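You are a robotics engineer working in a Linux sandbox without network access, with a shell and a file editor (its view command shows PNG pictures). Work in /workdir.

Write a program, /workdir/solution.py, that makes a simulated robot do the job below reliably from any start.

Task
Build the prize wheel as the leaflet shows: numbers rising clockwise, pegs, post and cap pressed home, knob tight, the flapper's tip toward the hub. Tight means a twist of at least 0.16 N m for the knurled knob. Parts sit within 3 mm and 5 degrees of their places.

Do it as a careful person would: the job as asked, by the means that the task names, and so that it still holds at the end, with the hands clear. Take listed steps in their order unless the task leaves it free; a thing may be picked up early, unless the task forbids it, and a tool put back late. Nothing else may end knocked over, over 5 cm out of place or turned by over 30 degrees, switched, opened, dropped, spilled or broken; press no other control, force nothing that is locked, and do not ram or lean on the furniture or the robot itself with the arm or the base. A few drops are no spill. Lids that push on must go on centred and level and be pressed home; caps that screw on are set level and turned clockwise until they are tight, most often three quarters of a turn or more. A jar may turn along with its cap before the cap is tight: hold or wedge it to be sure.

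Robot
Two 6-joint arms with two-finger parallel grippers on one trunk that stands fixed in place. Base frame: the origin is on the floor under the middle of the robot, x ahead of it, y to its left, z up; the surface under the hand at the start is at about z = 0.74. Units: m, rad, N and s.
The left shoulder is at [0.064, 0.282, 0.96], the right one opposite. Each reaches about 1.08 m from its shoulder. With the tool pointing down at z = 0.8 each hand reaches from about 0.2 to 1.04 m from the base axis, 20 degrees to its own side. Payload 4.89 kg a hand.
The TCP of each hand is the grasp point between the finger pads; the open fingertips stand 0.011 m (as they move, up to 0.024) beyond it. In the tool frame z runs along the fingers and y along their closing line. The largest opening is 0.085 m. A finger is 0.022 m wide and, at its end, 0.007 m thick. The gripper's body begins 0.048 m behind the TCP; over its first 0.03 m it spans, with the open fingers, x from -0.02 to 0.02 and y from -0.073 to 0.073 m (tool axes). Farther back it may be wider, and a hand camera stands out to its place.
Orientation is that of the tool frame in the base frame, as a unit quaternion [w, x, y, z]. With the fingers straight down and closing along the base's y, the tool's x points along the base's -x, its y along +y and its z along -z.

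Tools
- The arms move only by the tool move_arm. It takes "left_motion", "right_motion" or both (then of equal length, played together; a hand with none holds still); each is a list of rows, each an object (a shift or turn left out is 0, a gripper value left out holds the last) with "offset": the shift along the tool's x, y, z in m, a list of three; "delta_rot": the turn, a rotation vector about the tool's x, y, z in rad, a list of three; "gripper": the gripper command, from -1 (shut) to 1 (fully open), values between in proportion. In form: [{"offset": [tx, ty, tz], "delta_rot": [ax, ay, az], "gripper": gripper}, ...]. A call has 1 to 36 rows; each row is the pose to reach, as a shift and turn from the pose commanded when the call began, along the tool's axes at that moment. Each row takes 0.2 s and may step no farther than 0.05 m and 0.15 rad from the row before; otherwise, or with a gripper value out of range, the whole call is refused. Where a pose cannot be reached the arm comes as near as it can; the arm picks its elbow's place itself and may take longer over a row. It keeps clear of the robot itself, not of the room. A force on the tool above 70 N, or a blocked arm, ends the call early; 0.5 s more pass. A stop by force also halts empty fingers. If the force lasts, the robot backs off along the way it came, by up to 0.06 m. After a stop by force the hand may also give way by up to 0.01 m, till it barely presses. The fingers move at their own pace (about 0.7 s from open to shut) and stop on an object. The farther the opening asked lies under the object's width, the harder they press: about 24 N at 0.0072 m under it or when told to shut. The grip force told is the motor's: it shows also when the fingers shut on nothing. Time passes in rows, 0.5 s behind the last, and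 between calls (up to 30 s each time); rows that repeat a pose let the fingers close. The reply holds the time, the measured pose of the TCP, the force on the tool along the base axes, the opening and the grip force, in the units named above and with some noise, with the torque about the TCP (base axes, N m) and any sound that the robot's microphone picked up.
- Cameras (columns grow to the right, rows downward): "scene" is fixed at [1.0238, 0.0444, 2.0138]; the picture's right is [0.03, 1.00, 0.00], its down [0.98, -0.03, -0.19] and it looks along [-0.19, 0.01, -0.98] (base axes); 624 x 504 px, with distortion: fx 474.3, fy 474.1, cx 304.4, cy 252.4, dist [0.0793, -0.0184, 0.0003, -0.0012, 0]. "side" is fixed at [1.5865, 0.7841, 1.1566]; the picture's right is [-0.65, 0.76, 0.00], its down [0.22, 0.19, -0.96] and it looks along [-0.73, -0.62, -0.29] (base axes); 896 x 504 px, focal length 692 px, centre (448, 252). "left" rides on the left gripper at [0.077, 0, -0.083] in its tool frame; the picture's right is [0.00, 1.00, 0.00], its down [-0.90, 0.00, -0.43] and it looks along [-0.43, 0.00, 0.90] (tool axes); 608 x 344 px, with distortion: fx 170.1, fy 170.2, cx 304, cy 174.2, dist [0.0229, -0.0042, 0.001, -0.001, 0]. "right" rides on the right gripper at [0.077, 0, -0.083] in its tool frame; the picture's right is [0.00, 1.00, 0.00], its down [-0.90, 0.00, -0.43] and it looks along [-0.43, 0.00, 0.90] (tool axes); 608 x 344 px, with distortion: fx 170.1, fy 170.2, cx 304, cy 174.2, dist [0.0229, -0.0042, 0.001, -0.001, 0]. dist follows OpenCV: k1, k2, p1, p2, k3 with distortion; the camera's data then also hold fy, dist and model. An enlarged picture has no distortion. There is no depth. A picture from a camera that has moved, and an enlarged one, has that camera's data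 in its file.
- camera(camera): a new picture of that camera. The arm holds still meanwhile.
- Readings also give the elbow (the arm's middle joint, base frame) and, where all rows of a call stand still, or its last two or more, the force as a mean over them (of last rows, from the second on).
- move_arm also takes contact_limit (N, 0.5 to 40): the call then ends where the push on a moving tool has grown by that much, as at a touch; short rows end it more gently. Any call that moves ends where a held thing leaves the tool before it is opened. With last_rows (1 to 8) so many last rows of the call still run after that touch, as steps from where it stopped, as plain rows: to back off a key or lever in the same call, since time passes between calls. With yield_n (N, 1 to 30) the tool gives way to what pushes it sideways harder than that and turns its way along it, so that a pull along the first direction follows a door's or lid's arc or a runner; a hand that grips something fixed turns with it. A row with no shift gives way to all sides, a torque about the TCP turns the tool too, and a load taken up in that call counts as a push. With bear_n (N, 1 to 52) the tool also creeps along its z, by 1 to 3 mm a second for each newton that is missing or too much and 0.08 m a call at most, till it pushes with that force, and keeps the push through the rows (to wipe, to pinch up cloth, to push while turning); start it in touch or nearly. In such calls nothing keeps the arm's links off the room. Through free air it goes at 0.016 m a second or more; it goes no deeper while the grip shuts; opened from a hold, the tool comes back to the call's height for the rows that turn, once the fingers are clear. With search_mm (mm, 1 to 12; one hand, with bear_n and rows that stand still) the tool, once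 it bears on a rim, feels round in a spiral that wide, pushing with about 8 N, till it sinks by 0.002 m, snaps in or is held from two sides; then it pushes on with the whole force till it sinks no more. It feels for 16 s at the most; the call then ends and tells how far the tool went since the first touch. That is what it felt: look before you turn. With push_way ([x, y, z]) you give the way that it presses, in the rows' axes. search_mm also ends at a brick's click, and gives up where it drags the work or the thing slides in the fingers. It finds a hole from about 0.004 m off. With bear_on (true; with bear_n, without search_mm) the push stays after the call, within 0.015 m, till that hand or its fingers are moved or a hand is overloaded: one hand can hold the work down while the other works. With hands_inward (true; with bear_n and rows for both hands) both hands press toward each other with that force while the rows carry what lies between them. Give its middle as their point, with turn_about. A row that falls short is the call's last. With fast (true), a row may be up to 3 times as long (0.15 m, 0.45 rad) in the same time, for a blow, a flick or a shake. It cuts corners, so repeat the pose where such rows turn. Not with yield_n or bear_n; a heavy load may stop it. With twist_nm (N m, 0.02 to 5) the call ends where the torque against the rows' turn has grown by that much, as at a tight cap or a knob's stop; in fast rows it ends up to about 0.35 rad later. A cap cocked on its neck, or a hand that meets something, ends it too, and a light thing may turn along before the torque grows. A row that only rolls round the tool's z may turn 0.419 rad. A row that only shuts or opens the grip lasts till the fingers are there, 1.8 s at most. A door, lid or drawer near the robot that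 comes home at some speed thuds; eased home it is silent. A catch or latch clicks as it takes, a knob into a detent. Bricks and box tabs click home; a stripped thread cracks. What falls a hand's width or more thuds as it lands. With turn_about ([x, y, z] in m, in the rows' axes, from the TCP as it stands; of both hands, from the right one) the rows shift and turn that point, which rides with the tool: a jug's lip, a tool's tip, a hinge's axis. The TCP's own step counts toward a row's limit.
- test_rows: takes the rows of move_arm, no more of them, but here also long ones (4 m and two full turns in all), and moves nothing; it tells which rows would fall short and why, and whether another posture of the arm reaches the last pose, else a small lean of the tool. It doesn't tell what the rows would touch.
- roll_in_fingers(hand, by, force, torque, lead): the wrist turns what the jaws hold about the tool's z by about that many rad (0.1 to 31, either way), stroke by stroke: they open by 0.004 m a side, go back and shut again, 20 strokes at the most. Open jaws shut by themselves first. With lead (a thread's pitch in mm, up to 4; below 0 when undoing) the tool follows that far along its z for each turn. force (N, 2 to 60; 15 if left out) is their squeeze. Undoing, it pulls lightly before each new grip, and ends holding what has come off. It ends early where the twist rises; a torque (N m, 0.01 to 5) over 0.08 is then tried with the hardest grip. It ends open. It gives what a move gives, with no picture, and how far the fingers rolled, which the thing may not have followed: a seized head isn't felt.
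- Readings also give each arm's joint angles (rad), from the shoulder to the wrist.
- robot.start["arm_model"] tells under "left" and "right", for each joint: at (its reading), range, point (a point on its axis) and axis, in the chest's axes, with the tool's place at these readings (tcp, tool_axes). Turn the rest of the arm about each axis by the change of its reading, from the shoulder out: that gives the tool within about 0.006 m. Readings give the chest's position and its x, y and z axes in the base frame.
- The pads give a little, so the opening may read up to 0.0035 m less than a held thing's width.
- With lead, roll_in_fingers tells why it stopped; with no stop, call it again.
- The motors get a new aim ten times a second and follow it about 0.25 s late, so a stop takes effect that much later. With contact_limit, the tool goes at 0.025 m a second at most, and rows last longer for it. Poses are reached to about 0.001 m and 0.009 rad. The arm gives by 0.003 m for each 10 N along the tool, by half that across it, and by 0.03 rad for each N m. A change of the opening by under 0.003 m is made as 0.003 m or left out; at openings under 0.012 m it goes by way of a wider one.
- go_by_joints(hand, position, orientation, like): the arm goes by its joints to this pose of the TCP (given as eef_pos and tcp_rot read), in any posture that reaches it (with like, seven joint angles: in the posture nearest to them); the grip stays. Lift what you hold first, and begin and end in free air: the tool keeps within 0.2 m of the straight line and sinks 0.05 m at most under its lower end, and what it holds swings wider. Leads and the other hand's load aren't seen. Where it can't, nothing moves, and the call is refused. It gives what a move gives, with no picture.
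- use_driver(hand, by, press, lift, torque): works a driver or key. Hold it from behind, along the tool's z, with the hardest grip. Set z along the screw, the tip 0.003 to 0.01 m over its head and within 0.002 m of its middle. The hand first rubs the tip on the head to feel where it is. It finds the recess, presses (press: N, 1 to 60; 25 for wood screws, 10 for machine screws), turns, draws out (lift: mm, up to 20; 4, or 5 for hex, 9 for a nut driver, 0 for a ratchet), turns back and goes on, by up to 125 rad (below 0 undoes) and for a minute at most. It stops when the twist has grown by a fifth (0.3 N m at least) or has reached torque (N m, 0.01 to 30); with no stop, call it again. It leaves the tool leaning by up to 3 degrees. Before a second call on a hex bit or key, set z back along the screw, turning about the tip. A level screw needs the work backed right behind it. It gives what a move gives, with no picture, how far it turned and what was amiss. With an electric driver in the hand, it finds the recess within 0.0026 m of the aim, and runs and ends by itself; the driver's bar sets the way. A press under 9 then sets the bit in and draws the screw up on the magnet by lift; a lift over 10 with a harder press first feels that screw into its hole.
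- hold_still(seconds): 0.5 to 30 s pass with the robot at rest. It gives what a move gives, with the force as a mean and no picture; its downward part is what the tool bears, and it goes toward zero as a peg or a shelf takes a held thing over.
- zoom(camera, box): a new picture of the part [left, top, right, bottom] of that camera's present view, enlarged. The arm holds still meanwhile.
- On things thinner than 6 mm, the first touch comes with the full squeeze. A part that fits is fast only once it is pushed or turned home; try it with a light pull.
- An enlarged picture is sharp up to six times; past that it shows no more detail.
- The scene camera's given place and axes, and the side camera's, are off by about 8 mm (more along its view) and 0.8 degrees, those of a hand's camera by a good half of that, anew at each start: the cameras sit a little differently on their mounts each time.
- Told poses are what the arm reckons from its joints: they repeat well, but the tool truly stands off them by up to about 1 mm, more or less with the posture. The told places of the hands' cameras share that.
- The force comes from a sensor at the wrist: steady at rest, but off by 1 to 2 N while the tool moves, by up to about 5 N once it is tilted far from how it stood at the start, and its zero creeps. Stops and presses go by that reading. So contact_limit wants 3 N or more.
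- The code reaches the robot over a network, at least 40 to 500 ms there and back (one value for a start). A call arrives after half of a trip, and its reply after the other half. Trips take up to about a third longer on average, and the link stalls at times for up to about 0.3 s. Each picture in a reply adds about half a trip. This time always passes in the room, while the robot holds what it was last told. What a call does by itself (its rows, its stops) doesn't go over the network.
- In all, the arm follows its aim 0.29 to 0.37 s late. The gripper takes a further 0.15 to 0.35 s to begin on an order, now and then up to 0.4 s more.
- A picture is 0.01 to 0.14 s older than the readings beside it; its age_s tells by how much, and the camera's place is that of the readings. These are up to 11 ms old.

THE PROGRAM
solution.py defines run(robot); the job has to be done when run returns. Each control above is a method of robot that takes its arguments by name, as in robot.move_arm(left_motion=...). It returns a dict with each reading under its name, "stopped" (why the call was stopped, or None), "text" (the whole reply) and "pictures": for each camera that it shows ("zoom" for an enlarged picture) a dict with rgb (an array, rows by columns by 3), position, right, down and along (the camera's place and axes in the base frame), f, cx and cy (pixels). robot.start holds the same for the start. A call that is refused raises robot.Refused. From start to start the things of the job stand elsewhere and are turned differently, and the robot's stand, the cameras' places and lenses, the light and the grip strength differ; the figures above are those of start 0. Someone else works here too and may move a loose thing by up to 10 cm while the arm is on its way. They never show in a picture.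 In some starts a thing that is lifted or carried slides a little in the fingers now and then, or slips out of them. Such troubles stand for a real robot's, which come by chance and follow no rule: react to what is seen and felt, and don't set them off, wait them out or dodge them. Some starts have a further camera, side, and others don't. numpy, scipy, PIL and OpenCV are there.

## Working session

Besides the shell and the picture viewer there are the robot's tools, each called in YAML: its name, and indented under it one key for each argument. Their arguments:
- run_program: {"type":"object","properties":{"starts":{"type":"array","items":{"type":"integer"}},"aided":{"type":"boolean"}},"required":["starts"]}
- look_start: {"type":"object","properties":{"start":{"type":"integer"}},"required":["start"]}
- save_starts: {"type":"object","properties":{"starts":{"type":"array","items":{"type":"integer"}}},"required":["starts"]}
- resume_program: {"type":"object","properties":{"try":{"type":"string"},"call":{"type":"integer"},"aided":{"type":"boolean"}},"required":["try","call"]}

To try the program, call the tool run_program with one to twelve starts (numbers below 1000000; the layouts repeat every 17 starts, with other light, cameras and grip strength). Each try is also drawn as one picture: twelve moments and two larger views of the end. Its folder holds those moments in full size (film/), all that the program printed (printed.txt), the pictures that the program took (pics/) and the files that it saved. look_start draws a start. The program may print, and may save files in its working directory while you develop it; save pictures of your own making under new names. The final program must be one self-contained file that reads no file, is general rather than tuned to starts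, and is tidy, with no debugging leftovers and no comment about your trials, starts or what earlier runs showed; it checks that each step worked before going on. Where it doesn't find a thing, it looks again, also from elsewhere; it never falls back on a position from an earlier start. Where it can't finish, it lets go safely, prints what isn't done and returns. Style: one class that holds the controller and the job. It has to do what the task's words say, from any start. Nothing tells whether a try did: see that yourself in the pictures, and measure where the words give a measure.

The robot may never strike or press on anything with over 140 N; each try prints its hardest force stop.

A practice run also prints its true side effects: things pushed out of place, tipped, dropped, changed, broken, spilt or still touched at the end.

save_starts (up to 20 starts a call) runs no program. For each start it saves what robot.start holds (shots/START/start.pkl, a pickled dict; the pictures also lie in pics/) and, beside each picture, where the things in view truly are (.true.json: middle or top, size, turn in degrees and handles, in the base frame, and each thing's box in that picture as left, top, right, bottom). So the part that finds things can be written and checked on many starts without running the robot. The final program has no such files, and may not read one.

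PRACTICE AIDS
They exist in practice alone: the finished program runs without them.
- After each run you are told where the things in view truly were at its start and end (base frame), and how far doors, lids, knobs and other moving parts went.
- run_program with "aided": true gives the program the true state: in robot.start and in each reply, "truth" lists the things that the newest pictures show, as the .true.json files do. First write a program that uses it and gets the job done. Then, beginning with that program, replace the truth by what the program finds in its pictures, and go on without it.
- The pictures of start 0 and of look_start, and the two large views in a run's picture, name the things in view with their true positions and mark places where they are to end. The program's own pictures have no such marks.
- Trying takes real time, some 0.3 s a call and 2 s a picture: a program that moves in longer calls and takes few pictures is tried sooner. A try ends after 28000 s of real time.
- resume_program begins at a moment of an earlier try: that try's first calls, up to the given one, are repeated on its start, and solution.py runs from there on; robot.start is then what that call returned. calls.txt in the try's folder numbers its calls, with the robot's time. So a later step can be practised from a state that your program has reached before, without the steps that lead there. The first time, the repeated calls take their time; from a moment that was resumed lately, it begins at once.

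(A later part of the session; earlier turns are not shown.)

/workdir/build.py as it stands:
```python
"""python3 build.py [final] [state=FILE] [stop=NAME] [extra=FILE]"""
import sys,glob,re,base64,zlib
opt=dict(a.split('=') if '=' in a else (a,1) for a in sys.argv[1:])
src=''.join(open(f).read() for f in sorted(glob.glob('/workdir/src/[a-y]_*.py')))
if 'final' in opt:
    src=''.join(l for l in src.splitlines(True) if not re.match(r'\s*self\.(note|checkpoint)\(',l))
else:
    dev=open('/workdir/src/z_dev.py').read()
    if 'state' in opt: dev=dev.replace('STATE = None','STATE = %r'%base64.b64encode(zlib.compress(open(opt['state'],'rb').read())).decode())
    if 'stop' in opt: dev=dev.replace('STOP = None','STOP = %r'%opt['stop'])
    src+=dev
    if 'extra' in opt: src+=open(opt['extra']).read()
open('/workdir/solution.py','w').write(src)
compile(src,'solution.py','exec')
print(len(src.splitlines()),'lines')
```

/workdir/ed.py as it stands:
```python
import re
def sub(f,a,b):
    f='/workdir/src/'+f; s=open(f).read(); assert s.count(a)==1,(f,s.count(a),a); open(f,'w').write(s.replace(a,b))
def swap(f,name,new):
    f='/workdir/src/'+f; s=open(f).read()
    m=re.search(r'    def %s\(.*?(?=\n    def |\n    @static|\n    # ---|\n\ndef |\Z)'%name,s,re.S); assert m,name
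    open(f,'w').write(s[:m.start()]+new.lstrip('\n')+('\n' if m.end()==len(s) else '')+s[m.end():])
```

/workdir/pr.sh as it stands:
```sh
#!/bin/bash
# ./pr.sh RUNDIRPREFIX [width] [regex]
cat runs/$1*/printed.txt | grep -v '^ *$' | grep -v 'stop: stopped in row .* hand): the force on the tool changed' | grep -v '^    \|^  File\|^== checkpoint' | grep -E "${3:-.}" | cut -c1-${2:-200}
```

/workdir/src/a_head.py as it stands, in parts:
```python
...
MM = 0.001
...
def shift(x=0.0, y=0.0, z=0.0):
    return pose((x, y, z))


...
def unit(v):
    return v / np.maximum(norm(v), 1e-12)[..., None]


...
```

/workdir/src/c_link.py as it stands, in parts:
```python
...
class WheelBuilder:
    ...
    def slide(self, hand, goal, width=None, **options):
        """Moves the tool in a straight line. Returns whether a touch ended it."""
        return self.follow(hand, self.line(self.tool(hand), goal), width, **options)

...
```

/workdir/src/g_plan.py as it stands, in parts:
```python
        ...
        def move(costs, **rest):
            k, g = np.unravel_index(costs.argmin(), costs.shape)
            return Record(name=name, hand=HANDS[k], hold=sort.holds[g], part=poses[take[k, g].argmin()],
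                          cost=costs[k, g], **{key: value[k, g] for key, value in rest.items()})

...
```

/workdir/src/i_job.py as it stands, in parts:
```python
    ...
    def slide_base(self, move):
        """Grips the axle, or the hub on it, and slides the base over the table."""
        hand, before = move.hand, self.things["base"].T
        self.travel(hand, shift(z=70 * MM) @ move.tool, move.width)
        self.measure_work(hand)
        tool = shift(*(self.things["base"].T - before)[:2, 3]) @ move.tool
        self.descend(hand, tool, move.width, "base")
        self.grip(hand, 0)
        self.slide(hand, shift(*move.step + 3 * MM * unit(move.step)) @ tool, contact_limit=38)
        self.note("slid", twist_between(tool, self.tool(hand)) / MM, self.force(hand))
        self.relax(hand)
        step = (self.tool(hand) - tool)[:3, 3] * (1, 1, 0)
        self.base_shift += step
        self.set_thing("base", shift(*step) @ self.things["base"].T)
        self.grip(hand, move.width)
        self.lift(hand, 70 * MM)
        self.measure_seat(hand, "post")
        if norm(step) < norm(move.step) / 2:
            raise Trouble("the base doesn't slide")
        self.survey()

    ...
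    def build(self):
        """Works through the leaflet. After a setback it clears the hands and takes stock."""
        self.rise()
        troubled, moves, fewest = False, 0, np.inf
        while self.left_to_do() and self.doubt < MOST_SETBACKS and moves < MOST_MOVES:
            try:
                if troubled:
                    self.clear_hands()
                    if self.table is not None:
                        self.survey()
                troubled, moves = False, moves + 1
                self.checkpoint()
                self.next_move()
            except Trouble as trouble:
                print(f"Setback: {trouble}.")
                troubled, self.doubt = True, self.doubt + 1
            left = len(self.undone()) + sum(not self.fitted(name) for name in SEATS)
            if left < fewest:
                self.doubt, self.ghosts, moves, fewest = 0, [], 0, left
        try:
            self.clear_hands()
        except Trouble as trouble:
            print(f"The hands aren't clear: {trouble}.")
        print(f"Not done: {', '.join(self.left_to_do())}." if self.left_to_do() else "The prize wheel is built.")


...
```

```bash
cd /workdir && ./pr.sh 054_start242 190 | head -150
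```

```text
[346 585s] locate peg 6 0.9526 (767.4 -7.0 5.0 h-104.5 t90.0) v074
[346 585s] plan base right SHOVE [ 0.02 -0.02] cost 3.9
[348 589s] locate wheel 0.9057 (790.3 -140.1 31.6 h-84.8 t0.0) v075
[350 593s] at grasp [ 0.37  0.87 -0.12  2.6  -3.64 -1.99] [ 0.8  0.1 -0.2]
[352 597s] slid [ 7.17 -6.83 -0.82 22.86 21.86  4.25] [ 4.8 -2.8  2.3]
[358 604s] locate wheel 0.905 (795.4 -146.5 31.5 h-86.5 t0.0) v076
[359 604s] socket base 0.7512 (798.1 -146.7 0.0 h91.5 t0.0) v077 [-1.03 -0.26 -0.07]
Setback: the base doesn't slide.
[361 608s] work wheel 0.9168 (795.5 -146.7 31.4 h-86.1 t0.0)
[362 608s] locate leaflet 0.999 (561.9 -119.9 -0.1 h0.3 t61.0) v078
[374 619s] locate peg 6 0.97 (767.2 -6.9 5.0 h-104.2 t90.0) v079
[376 624s] locate peg 6 0.9853 (767.3 -6.9 5.0 h-104.2 t90.0) v080
[376 624s] plan base right SHOVE [ 0.02 -0.02] cost 3.9
[378 628s] locate wheel 0.9038 (795.5 -146.5 31.4 h-86.6 t0.0) v081
[380 632s] at grasp [ 0.77  0.49 -0.32  3.94  0.69 -4.07] [-0.2 -0.1  0.8]
[382 636s] slid [ 8.87 -7.61 -0.62  6.84  7.29 -2.09] [ 8.6 -8.1  0.6]
[388 642s] locate wheel 0.9356 (803.4 -155.2 31.2 h-85.1 t0.0) v082
[389 642s] socket base 0.757 (807.9 -155.3 0.0 h93.0 t0.0) v083 [-1.94 -0.69 -0.03]
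Setback: the base doesn't slide.
[391 646s] work wheel 0.8823 (803.6 -155.5 31.2 h-84.3 t0.0)
[392 646s] locate leaflet 0.9987 (561.8 -120.0 -0.2 h0.2 t61.0) v084
[404 659s] locate peg 6 0.8365 (767.6 -7.1 4.8 h-104.2 t90.0) v085
[404 659s] plan base right SHOVE [ 0.01 -0.01] cost 3.5
[406 664s] locate wheel 0.88 (803.8 -155.3 31.2 h-85.3 t0.0) v086
[408 667s] at grasp [-0.48  0.37 -0.32  6.03  1.91 -4.7 ] [ 0.2 -0.5  0. ]
[410 671s] slid [ 4.22 -2.73 -0.32 11.03 15.44 -0.29] [ 2.3 -2.   0.8]
[414 675s] locate wheel 0.8756 (807.6 -158.2 31.3 h-85.1 t0.0) v087
[415 675s] socket base 0.7619 (812.1 -157.7 0.0 h93.5 t0.0) v088 [-0.91  0.14  0.01]
Setback: the base doesn't slide.
[417 679s] work wheel 0.8966 (807.3 -158.2 31.3 h-84.8 t0.0)
[418 679s] locate leaflet 0.9985 (561.8 -120.1 -0.2 h0.2 t61.0) v089
[428 679s] plan peg 6 right  tilt -20 w10 cost 4.6 turn 0 [ 0.57 -0.61]
[430 692s] locate peg 6 0.9708 (767.3 -6.4 4.9 h-104.3 t90.0) v090
[432 695s] at grasp [-0.16 -0.59  0.88  4.9  -4.13  1.7 ] [-0.7  0.4  0.5]
[433 696s] grip 0.0101 0.01 [-0.5  0.1  0.7]
[436 705s] laid peg 6 -0.2239
[438 708s] plan peg 6 right  tilt 45 w10 cost 1.9 turn -60 
[440 712s] locate wheel 0.8763 (808.2 -158.6 31.3 h-83.5 t0.0) v091
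[442 715s] at grasp [-0.48  0.29 -0.1   0.81  3.92 -2.83] [ 0.4 -0.2  0.1]
[444 720s] turned [-0.1  0.4 -0.1] [-0.05, 0.02, 0.02]
[447 723s] locate wheel 0.9563 (807.7 -158.5 31.3 h-141.2 t0.0) v092
[447 723s] plan peg 6 right  tilt 45 w10 cost 1.0 turn 0 
[449 727s] locate peg 6 0.9962 (568.8 -612.9 4.9 h-60.0 t90.0) v093
[451 731s] at grasp [-0.03 -0.24 -0.12 -3.6   4.67  5.65] [-0.3  0.  -0.6]
[452 732s] grip 0.0097 0.01 [ 0.3 -0.6  0.1]
[456 740s] locate wheel 0.9456 (807.8 -158.1 31.5 h-141.7 t0.0) v094
[458 742s] load peg 6 0.9724 (822.8 -266.5 52.0 h53.1 t2.1) v095 [-0.04  0.15 -0.33  0.02  0.01  6.12]
[459 744s] down peg 6 3.243 [-0.7  1.4  1.9] [ 0.57  0.51 11.27  0.91  3.58  0.43]
[460 747s] borne peg 6 0.1065 [-0.1  1.9  7.7]
[465 752s] locate wheel 0.9531 (807.8 -157.6 31.7 h-141.5 t0.0) v096
[466 752s] inspect peg 6 0.9571 (824.4 -265.4 37.5 h-141.5 t0.8) v097 [ -0.85  -0.3    3.77  -0.94 -14.12   0.  ]
[468 756s] locate wheel 0.9473 (807.8 -158.5 31.4 h-141.5 t0.0) v098
[469 756s] inspect peg 1 0.9677 (893.5 -89.8 36.1 h-141.5 t1.0) v099 [ -0.47  -0.42   2.69  13.14 -11.43   0.  ]
[471 759s] touched peg 1 [ 0.34 -0.32  1.75  1.13 -1.65 -5.38] [ 0.  -0.6  2.1]
[473 762s] pressed peg 1 12 False [ 0.14  0.58  0.55  3.38 -4.96 -5.38] [-0.3 -0.6 11.5]
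[475] heard snap peg 1
[475 764s] pressed peg 1 20 True [ 1.34 -0.12 -3.85  3.98 -9.39 -5.38] [-0.3 -1.  19.8]
[480 769s] locate wheel 0.9658 (807.5 -159.1 31.3 h-141.4 t0.0) v100
[481 769s] inspect peg 1 0.9794 (892.9 -90.7 33.2 h-141.4 t0.3) v101 [ 0.05 -0.14 -0.08  2.79 -3.98  0.  ]
[483 771s] locate wheel 0.9219 (807.5 -159.0 31.3 h-141.3 t0.0) v102
[484 771s] inspect peg 2 1 (791.7 -50.4 37.0 h-141.3 t0.5) v103 [-0.94  0.1   3.63 -8.99 -2.98  0.  ]
[486 774s] touched peg 2 [ 0.73 -0.03  1.45  3.3   2.26  1.2 ] [ 0.2 -0.6  1.6]
[488 777s] pressed peg 2 12 False [ 0.83  0.47  0.45  5.04 -3.82  1.2 ] [ 0.3 -1.  10.8]
[490] heard snap peg 2
[490 780s] pressed peg 2 20 True [ 1.33  0.57 -3.95  4.52 -6.6   1.2 ] [-1.2  0.8 18.5]
[495 784s] locate wheel 0.9053 (808.1 -158.9 31.4 h-141.1 t0.0) v104
[496 784s] inspect peg 2 1 (791.9 -50.4 33.0 h-141.1 t0.5) v105 [-0.79  0.1  -0.46 -5.46 -7.75  0.  ]
[498 787s] locate wheel 0.9212 (807.7 -159.0 31.4 h-141.2 t0.0) v106
[499 787s] inspect peg 3 0.8381 (910.2 -197.2 34.2 h-141.2 t4.6) v107 [ -1.3   -0.77   0.83 -13.49 -79.01   0.  ]
[501 790s] touched peg 3 [ 0.83  0.41  1.9   1.81 -3.57 -4.86] [-0.2 -0.1  2. ]
[503 793s] pressed peg 3 12 False [ 0.93  0.81  0.3   4.52 -8.92 -4.86] [ 0.4  0.1 11.5]
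[505] heard snap peg 3
[505 796s] pressed peg 3 20 True [  0.63   0.51  -3.9    3.64 -11.61  -4.86] [-0.2 -0.3 18.9]
[510 800s] locate wheel 0.9545 (807.0 -158.4 31.4 h-141.2 t0.0) v108
[511 800s] inspect peg 3 0.8776 (910.2 -196.6 32.5 h-141.2 t1.1) v109 [ -1.79  -0.3   -0.96 -12.09  14.63  -0.  ]
[513 803s] locate wheel 0.9551 (808.0 -158.1 31.3 h-141.3 t0.0) v110
[514 803s] inspect peg 4 0.9516 (707.3 -116.8 34.2 h-141.3 t1.2) v111 [ -1.98  -0.41   0.93 -18.26  11.89   0.  ]
[516 806s] touched peg 4 [ 0.66  0.2   3.33  1.78  0.9  -3.93] [-0.3 -0.1  2. ]
[518 809s] pressed peg 4 12 False [ 0.86  0.1   0.93  1.81 -3.57 -3.93] [-0.7 -0.6 10.9]
[520 812s] pressed peg 4 20 False [ 0.96  0.6   0.53  6.28 -3.55 -3.93] [-3.3  0.4 19.2]
[522 820s] pressed peg 4 24 False [ 0.96  0.8   0.23  4.52 -8.92 -3.93] [-2.2  1.3 24.7]
[524 829s] pressed peg 4 30 False [  0.86   1.8   -0.17   1.85 -12.51  -2.15] [-2.9  1.  29.7]
[526] heard snap peg 4
[526 838s] pressed peg 4 36 True [  0.06   2.3   -4.47   2.75 -14.29  -2.15] [-3.2  2.6 36.1]
[531 843s] locate wheel 0.9653 (808.7 -158.2 31.3 h-141.1 t0.0) v112
[532 843s] inspect peg 4 0.8298 (707.1 -118.2 31.4 h-141.1 t0.5) v113 [-0.75 -0.16 -1.88  0.71  8.61 -0.  ]
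[534 845s] locate wheel 0.9465 (808.5 -158.0 31.4 h-141.1 t0.0) v114
[535 845s] inspect peg 5 0.8666 (724.4 -225.2 34.3 h-141.1 t1.6) v115 [ -1.77  -0.58   0.94 -21.08 -18.99   0.  ]
[537 848s] touched peg 5 [ 0.52 -0.07  2.1   7.54  2.66  1.33] [-0.3 -0.3  1.7]
[539 851s] pressed peg 5 12 False [ 1.02 -0.17  0.9   4.44 -0.55  1.33] [-1.8 -1.5 11.7]
[541 854s] pressed peg 5 20 False [ 1.22 -0.67  0.5   5.77 -4.32  3.89] [-2.3 -1.  18.7]
[543 862s] pressed peg 5 24 False [ 1.12 -0.87  0.3   5.22 -8.76 -0.55] [-1.4 -1.5 24.5]
[545 871s] pressed peg 5 30 False [ 1.42 -1.67 -0.1   5.22 -8.76 -0.55] [-3.1 -2.8 28.9]
[547 880s] pressed peg 5 36 False [  1.22  -1.87  -0.3    4.   -11.31  -0.55] [-3.9 -4.3 35.3]
[552 885s] locate wheel 0.9467 (808.5 -157.9 31.4 h-140.2 t0.0) v116
[553 885s] inspect peg 5 0.8871 (725.2 -227.4 35.3 h-140.2 t2.1) v117 [-0.86  0.11  1.86 12.06 33.96 -0.  ]
Setback: the peg 5 doesn't go home.
[557 891s] work wheel 0.9023 (808.3 -158.0 31.5 h-140.2 t0.0)
[558 891s] locate leaflet 0.9985 (561.8 -120.2 -0.3 h0.2 t61.0) v118
[570 903s] locate wheel 0.9665 (808.2 -157.3 31.5 h-140.0 t0.0) v119
[571 903s] inspect peg 5 0.9087 (724.4 -226.6 34.5 h-140.0 t2.4) v120 [-0.67 -0.84  0.98 20.34 36.05  0.  ]
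[574 907s] touched peg 5 [ 0.17 -0.56  1.02  4.3   1.23  0.94] [0.4 0.4 2.2]
[576 910s] pressed peg 5 12 False [ 0.87 -0.56  0.02  5.65 -0.25  3.76] [-2.1 -0.5 11.3]
[578] heard snap peg 5
[578 913s] pressed peg 5 20 True [ 0.67 -1.26 -4.08  5.53 -3.07  3.76] [-2.4 -1.1 19.5]
[583 918s] locate wheel 0.9568 (808.5 -157.5 31.5 h-140.0 t0.0) v121
[584 918s] inspect peg 5 0.9796 (724.8 -226.9 31.8 h-140.0 t1.2) v122 [-0.73 -0.53 -1.72  9.2  19.66  0.  ]
[586 920s] locate wheel 0.971 (807.6 -157.7 31.4 h-139.9 t0.0) v123
[587 920s] inspect peg 6 0.9481 (826.4 -264.8 35.2 h-139.9 t1.2) v124 [ -0.07  -0.64   1.83   3.82 -21.15  -0.  ]
[589 923s] touched peg 6 [-0.18 -0.35  1.24  4.3   1.23 -1.11] [0.1 0.8 2.8]
[591 926s] pressed peg 6 12 False [ 0.62 -0.05  0.14  4.06 -4.42 -1.11] [ 0.1  0.3 12.1]
[593] heard snap peg 6
[593 928s] pressed peg 6 20 True [ 0.92 -0.25 -4.26  3.94 -7.24 -1.11] [-0.3 -1.9 19.2]
[598 933s] locate wheel 0.9753 (807.1 -157.3 31.3 h-139.8 t0.0) v125
[599 933s] inspect peg 6 0.7897 (826.8 -263.2 33.3 h-139.8 t0.5) v126 [-1.4  -1.07 -0.01 -1.3   8.5  -0.  ]
[601 937s] locate wheel 0.9383 (807.8 -158.1 31.3 h-140.0 t0.0) v127
[602 937s] inspect segment 1 0.9921 (735.7 -170.5 43.0 h-169.9 t0.0) v128 [ 0.17 -0.29 -0.25  0.    0.    0.84]
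[603 937s] inspect segment 2 0.881 (760.6 -102.4 43.0 h129.6 t0.0) v129 [-0.06  0.3  -0.24  0.    0.   -6.8 ]
[604 937s] inspect segment 3 0.9683 (832.5 -89.8 43.4 h70.0 t0.0) v130 [-0.36  0.05  0.09  0.    0.   -0.3 ]
[605 937s] inspect segment 4 0.9841 (879.8 -145.6 43.1 h10.5 t0.0) v131 [ 0.1  -0.29 -0.15  0.    0.    7.7 ]
[606 937s] inspect segment 5 0.9365 (854.7 -213.6 43.2 h-49.8 t0.0) v132 [-0.27  0.17 -0.12  0.    0.    3.17]
[607 937s] inspect segment 6 0.8571 (783.2 -226.4 43.0 h-109.5 t0.0) v133 [-0.42  0.29 -0.29  0.    0.    7.95]
[609 940s] locate wheel 0.9065 (807.8 -157.7 31.3 h-140.0 t0.0) v134
[611 943s] at grasp [-0.34  0.28  0.16  2.   -0.09  2.59] [ 1.1 -0.2  0.4]
[614 952s] turned [ 4.8 -2.  -2.7] [-0.11, -0.03, -0.01]
[617 956s] locate wheel 0.9413 (807.4 -157.8 31.4 h-20.0 t0.0) v135
[620 961s] locate wheel 0.9465 (807.5 -157.8 31.3 h-20.0 t0.0) v136
[621 961s] inspect segment 1 0.9286 (854.0 -213.9 43.2 h-49.6 t0.0) v137 [-0.1  -0.41 -0.09  0.    0.    7.38]
[622 961s] inspect segment 2 0.6905 (783.0 -226.7 42.7 h-109.8 t0.0) v138 [ 0.2   0.62 -0.55  0.    0.    4.05]
[623 961s] inspect segment 3 1 (735.9 -170.4 43.3 h-170.1 t0.0) v139 [-0.23  0.06  0.02  0.    0.   -1.34]
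[624 961s] inspect segment 4 1 (761.0 -101.8 43.2 h130.3 t0.0) v140 [-0.2  -0.32 -0.09  0.    0.    6.2 ]
[625 961s] inspect segment 5 0.9603 (833.1 -89.5 43.0 h70.0 t0.0) v141 [-0.11 -0.66 -0.3   0.    0.    1.01]
[626 961s] inspect segment 6 0.9524 (879.0 -145.2 43.2 h9.5 t0.0) v142 [-0.43 -0.03 -0.12  0.    0.   -7.52]
[628 964s] locate wheel 0.8706 (807.4 -157.8 31.3 h-20.0 t0.0) v143
[630 967s] at grasp [-0.16  0.23  0.41 -0.18 -4.   -1.93] [-0.1  0.2 -0.3]
[632 971s] turned [-0.2  0.  -0.6] [-0.02, 0.06, -0.02]
[635 974s] locate wheel 0.9375 (807.4 -158.6 31.2 h1.5 t0.0) v144
[637 976s] locate wheel 0.9668 (807.4 -158.7 31.3 h1.5 t0.0) v145
[638 976s] inspect segment 1 0.9603 (871.4 -193.6 42.8 h-28.3 t0.0) v146 [-0.1  -0.13 -0.42  0.    0.    2.35]
[639 976s] inspect segment 2 0.8016 (810.0 -232.4 43.1 h-88.6 t0.0) v147 [ 0.72  0.62 -0.18  0.    0.   -2.63]
[640 976s] inspect segment 3 0.9762 (745.2 -196.6 43.2 h-148.4 t0.0) v148 [-0.23 -0.27 -0.07  0.    0.    0.94]
[641 976s] inspect segment 4 1 (743.5 -123.8 43.5 h152.0 t0.0) v149 [-0.21 -0.26  0.2   0.    0.    7.19]
[642 976s] inspect segment 5 0.9683 (806.1 -85.8 42.9 h91.5 t0.0) v150 [-0.05 -0.66 -0.37  0.    0.   -0.22]
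[643 976s] inspect segment 6 0.9603 (869.2 -120.8 43.5 h31.3 t0.0) v151 [-0.46  0.01  0.21  0.    0.   -4.4 ]
[643 976s] plan cover right  tilt 0 w40 cost 0.0 turn 0 
[645 980s] locate cover 0.9881 (707.0 -469.2 -0.0 h0.0 t0.0) v152
[647 983s] at grasp [-0.12 -0.19  0.07  4.23  1.46  3.17] [ 0.4 -0.2 -0.3]
[648 985s] grip 0.0391 0.0396 [ 0.4 -0.1  0. ]
[651 989s] locate wheel 0.9767 (807.6 -158.4 31.2 h1.5 t0.0) v153
[653 991s] load cover 0.9437 (807.7 -159.2 92.8 h16.6 t0.4) v154 [ 0.49 -0.26 -0.23 -1.41 -1.17 -0.22]
```

```bash
cd /workdir && grep -v '^ *$' runs/054_start242/printed.txt | sed -n 1,14p | cut -c1-260; grep -n "^35[0-3]\|^ *35[0-3]" runs/054_start242/calls.txt | cut -c1-700; ./pr.sh 052 220 | head -40
```

```text
== checkpoint 344 real 0
[346 585s] locate peg 6 0.9526 (767.4 -7.0 5.0 h-104.5 t90.0) v074
[346 585s] plan base right SHOVE [ 0.02 -0.02] cost 3.9
[348 589s] locate wheel 0.9057 (790.3 -140.1 31.6 h-84.8 t0.0) v075
[350 593s] at grasp [ 0.37  0.87 -0.12  2.6  -3.64 -1.99] [ 0.8  0.1 -0.2]
   stop: stopped in row 2 (right hand): the force on the tool changed by as much as was asked; the commanded pose now l
[352 597s] slid [ 7.17 -6.83 -0.82 22.86 21.86  4.25] [ 4.8 -2.8  2.3]
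[358 604s] locate wheel 0.905 (795.4 -146.5 31.5 h-86.5 t0.0) v076
[359 604s] socket base 0.7512 (798.1 -146.7 0.0 h91.5 t0.0) v077 [-1.03 -0.26 -0.07]
Setback: the base doesn't slide.
[361 608s] work wheel 0.9168 (795.5 -146.7 31.4 h-86.1 t0.0)
[362 608s] locate leaflet 0.999 (561.9 -119.9 -0.1 h0.3 t61.0) v078
[374 619s] locate peg 6 0.97 (767.2 -6.9 5.0 h-104.2 t90.0) v079
== checkpoint 374 real 64
350:350 593.0 s move_arm
351:351 595.2 s move_arm
352:352 597.0 s move_arm
353:353 598.1 s move_arm
[93 142s] locate base 0.93 (790.0 -140.1 0.1 h90.0 t0.0) v010
[95 145s] at grasp [-0.07  0.12 -0.02  1.04 -3.86 -2.01] [0.7 0.  0.4]
width 0.0076 [ 1.7 -1.8  0.9]
0 False [ 0.33  0.02  0.28 -3.65 13.52 -1.49] [-16.5  -4.1   5. ]
1 False [ 4.23  0.92 -0.52 -1.88 22.29 -1.49] [-21.9  -2.7   3.4]
2 False [11.03  2.22 -1.22 -2.76 17.9  -3.94] [-20.8  -0.4   2.8]
3 False [17.13  2.72 -1.22 -2.24 15.97 -3.94] [-19.8   1.1   0. ]
[107 161s] work base 0.7816 (800.1 -140.9 0.1 h90.0 t0.0)
[[-0.04 -1.    0.    0.8 ]
 [ 1.   -0.04  0.   -0.14]
 [ 0.    0.    1.    0.74]
 [ 0.    0.    0.    1.  ]]
real 18 s, 107 calls
```

```bash
cd /workdir && python3 - <<'EOF'
from ed import *
sub('i_job.py','''        self.slide(hand, shift(*move.step + 3 * MM * unit(move.step)) @ tool, contact_limit=38)
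''','''        for _ in range(5):  # it goes by jerks when it is loaded
            if not self.slide(hand, shift(*move.step + 3 * MM * unit(move.step)) @ tool, contact_limit=38):
                break
''')
EOF
for d in runs/0[345]*; do r=$(grep -h "Not done\|is built\|Error" $d/printed.txt | head -1 | cut -c1-70); echo "$(basename $d) sb=$(grep -c Setback $d/printed.txt) drops=$(grep -c DROP $d/printed.txt) $r"; done | awk '{print}' | column -c 200
```

```text
bash: column: command not found
```

```bash
cd /workdir && for d in runs/0[345]*; do r=$(grep -h "Not done\|is built\|Error" $d/printed.txt | head -1 | cut -c1-50); echo "$(basename $d) sb=$(grep -c Setback $d/printed.txt) dr=$(grep -c DROP $d/printed.txt) $r" | sed 's/The prize wheel is built./OK/; s/_start/:/'; done | paste - - - | cut -c1-200
```

```text
030:71 sb=0 dr=0 	030:74 sb=1 dr=1 	030:77 sb=0 dr=0 
030:80 sb=0 dr=0 	031:77 sb=0 dr=0 	032:0 sb=27 dr=0 Not done: cap.
032:1 sb=12 dr=0 Not done: post, flapper, cap.	032:2 sb=12 dr=0 Not done: post, flapper, cap.	032:3 sb=13 dr=1 OK
033:111 sb=10 dr=0 Not done: wheel, segment 1, segment 2, segment 3, 	033:128 sb=10 dr=0 Not done: wheel, segment 1, segment 2, segment 3, 	033:36 sb=1 dr=0 OK
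033:94 sb=2 dr=1 OK	034:111 sb=0 dr=0 	035:111 sb=0 dr=0 
036:111 sb=0 dr=0 	037:111 sb=0 dr=0 	038:111 sb=0 dr=0 
038:128 sb=0 dr=0 	038:43 sb=1 dr=0 	038:60 sb=1 dr=1 
039:170 sb=1 dr=0 OK	039:171 sb=13 dr=1 Not done: post, flapper, cap.	039:173 sb=4 dr=2 OK
039:174 sb=2 dr=0 OK	039:175 sb=4 dr=1 OK	039:176 sb=20 dr=2 Not done: peg 1, peg 2, peg 3, peg 4, peg 5, peg 6
039:177 sb=2 dr=0 OK	039:179 sb=1 dr=0 OK	040:173 sb=1 dr=0 
041:173 sb=0 dr=0 	042:172 sb=1 dr=1 OK	042:178 sb=2 dr=0 OK
042:180 sb=2 dr=1 OK	042:181 sb=0 dr=0 OK	042:182 sb=2 dr=1 OK
042:183 sb=0 dr=0 OK	042:184 sb=5 dr=0 OK	042:185 sb=4 dr=2 OK
042:186 sb=3 dr=0 OK	042:188 sb=6 dr=1 OK	042:190 sb=3 dr=0 OK
042:193 sb=1 dr=0 OK	043:204 sb=1 dr=0 OK	043:205 sb=5 dr=3 OK
043:206 sb=3 dr=3 OK	043:207 sb=5 dr=1 OK	043:208 sb=2 dr=0 OK
043:209 sb=0 dr=0 OK	043:210 sb=1 dr=0 OK	043:211 sb=12 dr=0 Not done: peg 1, peg 2, peg 3, peg 4, peg 5, peg 6
043:213 sb=12 dr=0 Not done: peg 1, peg 2, peg 3, peg 4, peg 5, peg 6	043:218 sb=3 dr=0 OK	043:219 sb=2 dr=0 OK
043:220 sb=1 dr=0 OK	044:213 sb=0 dr=0 	045:213 sb=1 dr=0 
046:211 sb=2 dr=0 	047:211 sb=2 dr=0 OK	047:213 sb=1 dr=0 OK
047:221 sb=4 dr=4 OK	047:222 sb=3 dr=0 OK	047:229 sb=0 dr=0 OK
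047:230 sb=1 dr=0 OK	047:231 sb=8 dr=4 OK	047:233 sb=1 dr=0 OK
047:234 sb=1 dr=0 OK	047:235 sb=1 dr=1 OK	047:236 sb=11 dr=1 Not done: knob, post, flapper, cap.
047:237 sb=2 dr=1 OK	048:170 sb=6 dr=2 Not done: wheel, segment 1, segment 2, segment 3, 	048:171 sb=6 dr=2 Not done: wheel, segment 1, segment 2, segment 3, 
048:172 sb=5 dr=4 	048:174 sb=5 dr=2 Not done: wheel, segment 1, segment 2, segment 3, 	048:175 sb=5 dr=1 Not done: bearing, wheel, segment 1, segment 2, se
048:177 sb=5 dr=1 Not done: bearing, wheel, segment 1, segment 2, se	048:179 sb=6 dr=2 Not done: wheel, segment 1, segment 2, segment 3, 	048:182 sb=5 dr=2 Not done: wheel, segment 1, segment 2, segme
049:170 sb=17 dr=4 Not done: peg 1, peg 2, peg 3, peg 4, peg 5, peg 6	049:171 sb=9 dr=4 Not done: segment 6, peg 1, peg 2, peg 3, peg 4, p	049:173 sb=9 dr=4 Not done: peg 1, peg 2, peg 3, peg 4, peg 5
049:174 sb=6 dr=2 Not done: segment 3, segment 4, segment 5, segment	049:176 sb=10 dr=4 Not done: peg 1, peg 2, peg 3, peg 4, peg 5, peg 6	049:179 sb=7 dr=2 Not done: segment 5, segment 6, peg 1, peg 
049:180 sb=6 dr=2 Not done: segment 2, segment 3, segment 4, segment	049:181 sb=13 dr=4 Not done: peg 1, peg 2, peg 3, peg 4, peg 5, peg 6	049:182 sb=10 dr=4 Not done: peg 1, peg 2, peg 3, peg 4, peg 
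049:184 sb=5 dr=1 Not done: wheel, segment 1, segment 2, segment 3, 	050:238 sb=3 dr=0 OK	050:239 sb=2 dr=0 OK
050:240 sb=2 dr=0 OK	050:241 sb=2 dr=0 OK	050:242 sb=11 dr=0 Not done: peg 1, peg 2, peg 3, peg 4, peg 5, peg 6
050:243 sb=4 dr=1 OK	050:244 sb=4 dr=2 OK	050:245 sb=2 dr=2 OK
050:246 sb=1 dr=0 OK	050:247 sb=3 dr=2 OK	050:248 sb=0 dr=0 OK
050:249 sb=3 dr=2 OK	051:242 sb=0 dr=0 	052:242 sb=0 dr=0 
053:242 sb=0 dr=0 	054:242 sb=4 dr=0 	
```

```bash
cd /workdir && ./pr.sh 047_start236 170 'Setback|plan knob|DROP|seek|locate knob|knob' | head -60; python3 build.py
```

```text
[208 344s] locate knob 0.7632 (894.5 -139.3 -0.0 h0.0 t0.0) v042
Setback: the fingers met something at the peg 6.
[561 872s] plan knob right  tilt -12 w33 cost 0.2 turn 0 
[563 875s] locate knob 0.963 (894.7 -139.1 0.2 h0.0 t0.0) v159
[568 884s] DROP knob (739.1 -190.3 112.7 h15.0 t0.2)
Setback: the knob slipped out of the fingers.
[582 889s] seek ['knob'] left
[592 889s] seek ['knob'] right
[602 889s] seek ['knob'] [0.74 0.01 0.74]
[613 913s] seek ['knob'] [ 0.54 -0.19  0.74]
[624 921s] seek ['knob'] [ 0.74 -0.39  0.74]
[635 929s] seek ['knob'] [ 0.94 -0.19  0.74]
[649 946s] inspect knob 0.5265 (741.5 -190.5 83.7 h90.0 t0.8) v162 [ -0.09  -1.98  11.56  -2.53 -13.17   0.  ]
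[651 950s] locate knob 0.7141 (591.2 -131.6 16.3 h179.8 t90.0) v163
Setback: no hand can take the knob.
[665 958s] seek ['knob'] left
[675 958s] seek ['knob'] right
[685 958s] seek ['knob'] [0.74 0.01 0.74]
[696 983s] seek ['knob'] [ 0.54 -0.19  0.74]
[707 991s] seek ['knob'] [ 0.74 -0.39  0.74]
[718 998s] seek ['knob'] [ 0.94 -0.19  0.74]
[732 1012s] inspect knob 0.385 (737.7 -192.6 77.1 h89.9 t2.3) v167 [ -2.21   1.76   4.9   35.56 -17.95   0.  ]
Setback: the knob isn't to be seen.
[745 1020s] seek ['knob'] left
[755 1020s] seek ['knob'] right
[765 1020s] seek ['knob'] [0.74 0.01 0.74]
[776 1040s] seek ['knob'] [ 0.54 -0.19  0.74]
[787 1047s] seek ['knob'] [ 0.74 -0.39  0.74]
[798 1055s] seek ['knob'] [ 0.94 -0.19  0.74]
[812 1069s] inspect knob 0.4209 (741.6 -188.6 82.8 h90.0 t2.1) v170 [ 1.79 -2.15 10.59 36.59 -0.3   0.  ]
[814 1075s] locate knob 0.6368 (602.3 -127.4 16.3 h178.0 t90.0) v171
Setback: no hand can take the knob.
[829 1083s] seek ['knob'] left
[839 1083s] seek ['knob'] right
[849 1083s] seek ['knob'] [0.74 0.01 0.74]
[860 1105s] seek ['knob'] [ 0.54 -0.19  0.74]
[871 1112s] seek ['knob'] [ 0.74 -0.39  0.74]
[882 1118s] seek ['knob'] [ 0.94 -0.19  0.74]
[896 1134s] inspect knob 0.4595 (736.6 -191.4 72.3 h90.0 t2.4) v175 [-1.06  2.88  0.14 23.9  35.32  0.  ]
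[896 1134s] plan knob left  tilt 0 w33 cost 3.4 turn 0 [0.67 0.03]
[898 1139s] locate knob 0.7043 (574.8 -131.3 16.3 h-1.5 t90.0) v176
[900 1143s] locate knob 0.6732 (601.2 -139.5 16.3 h179.0 t90.0) v178
Setback: no hand can take the knob.
[915 1152s] seek ['knob'] left
[925 1152s] seek ['knob'] right
[935 1152s] seek ['knob'] [0.74 0.01 0.74]
[946 1174s] seek ['knob'] [ 0.54 -0.19  0.74]
[957 1181s] seek ['knob'] [ 0.74 -0.39  0.74]
[968 1188s] seek ['knob'] [ 0.94 -0.19  0.74]
[982 1203s] inspect knob 0.5703 (736.4 -191.1 72.0 h90.0 t3.2) v182 [-0.7   3.12 -0.22 25.67 48.62 -0.  ]
[984 1208s] locate knob 0.5705 (601.8 -132.0 16.3 h174.4 t90.0) v183
Setback: no hand can take the knob.
[998 1216s] seek ['knob'] left
[1008 1216s] seek ['knob'] right
[1018 1216s] seek ['knob'] [0.74 0.01 0.74]
[1029 1236s] seek ['knob'] [ 0.54 -0.19  0.74]
[1040 1243s] seek ['knob'] [ 0.74 -0.39  0.74]
[1051 1250s] seek ['knob'] [ 0.94 -0.19  0.74]
[1065 1264s] inspect knob 0.5587 (736.3 -187.9 72.9 h90.0 t1.4) v187 [ 2.46  3.18  0.68 15.77 18.79  0.  ]
[1067 1271s] locate knob 0.582 (585.9 -117.6 16.3 h-129.7 t90.0) v188
2206 lines
```

```bash
cd /workdir && for d in runs/0{39,42,43,47,50}_*; do grep -h DROP $d/printed.txt | sed "s|^|$(basename $d) |"; done | cut -c1-110
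```

```text
039_start171 [151 213s] DROP segment 3 (725.1 -280.7 49.7 h82.3 t0.2)
039_start173 [640 1297s] DROP flapper (696.4 271.2 75.0 h-44.3 t0.3)
039_start173 [663 1335s] DROP flapper (694.0 234.7 73.9 h31.9 t0.7)
039_start175 [378 702s] DROP peg 6 (736.2 -285.3 116.7 h46.9 t76.5)
039_start176 [49 86s] DROP bearing (652.2 111.7 50.2 h30.0 t0.2)
039_start176 [309 504s] DROP peg 1 (578.6 -630.0 55.4 h-0.3 t90.0)
042_start172 [185 327s] DROP segment 6 (590.8 319.4 49.9 h-35.8 t0.4)
042_start180 [187 322s] DROP segment 6 (910.6 448.4 49.4 h145.6 t0.1)
042_start182 [104 221s] DROP segment 1 (578.0 412.0 50.2 h-46.9 t0.3)
042_start185 [181 307s] DROP segment 5 (909.9 139.6 49.7 h178.0 t0.2)
042_start185 [336 570s] DROP peg 4 (684.4 -10.0 55.1 h-23.2 t90.0)
042_start188 [205 301s] DROP segment 6 (471.6 -8.4 109.8 h-0.6 t0.1)
043_start205 [124 164s] DROP segment 1 (666.4 -330.7 72.1 h-34.2 t1.8)
043_start205 [180 239s] DROP segment 3 (683.0 -165.0 104.9 h104.2 t0.3)
043_start205 [216 281s] DROP segment 4 (570.6 -206.5 110.1 h148.6 t0.5)
043_start206 [94 179s] DROP segment 1 (794.5 140.9 49.3 h-9.4 t0.1)
043_start206 [162 290s] DROP segment 4 (770.0 69.7 105.5 h-19.1 t0.3)
043_start206 [262 469s] DROP peg 1 (679.6 291.9 55.2 h-0.1 t89.9)
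043_start207 [243 429s] DROP peg 1 (525.1 58.9 55.4 h130.9 t89.9)
047_start221 [89 178s] DROP wheel (871.5 -282.2 99.2 h3.1 t0.5)
047_start221 [163 306s] DROP segment 3 (692.6 460.8 50.0 h-165.9 t0.3)
047_start221 [231 421s] DROP segment 6 (865.6 206.8 75.5 h128.4 t0.2)
047_start221 [370 687s] DROP peg 2 (677.3 -400.5 69.3 h18.1 t68.3)
047_start231 [67 116s] DROP wheel (842.1 -387.4 49.9 h0.1 t0.2)
047_start231 [227 312s] DROP segment 3 (907.1 245.1 49.2 h-99.4 t0.2)
047_start231 [316 395s] DROP segment 4 (611.3 270.4 49.2 h56.8 t0.3)
047_start231 [631 792s] DROP peg 5 (668.2 -237.8 76.9 h125.0 t94.7)
047_start235 [76 134s] DROP wheel (856.8 -251.0 101.9 h6.0 t0.4)
047_start236 [568 884s] DROP knob (739.1 -190.3 112.7 h15.0 t0.2)
047_start237 [322 565s] DROP peg 1 (633.5 -303.4 113.4 h-126.1 t89.9)
050_start243 [89 170s] DROP peg 5 (749.1 -202.8 38.5 h-151.0 t91.9)
050_start244 [125 225s] DROP segment 3 (847.0 214.8 50.1 h-109.3 t0.0)
050_start244 [199 337s] DROP segment 5 (871.4 59.6 73.5 h-171.5 t2.9)
050_start245 [272 518s] DROP peg 3 (740.5 -348.7 54.6 h-18.4 t90.0)
050_start245 [313 586s] DROP peg 3 (762.0 -338.6 55.3 h107.6 t90.0)
050_start247 [291 479s] DROP peg 5 (698.0 -415.5 57.3 h-15.0 t85.3)
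050_start247 [541 846s] DROP cover (747.7 -483.4 67.7 h-17.7 t0.2)
050_start249 [236 396s] DROP segment 6 (828.7 85.5 71.4 h126.8 t0.1)
050_start249 [315 521s] DROP peg 4 (709.1 49.0 115.7 h-73.6 t84.3)
```

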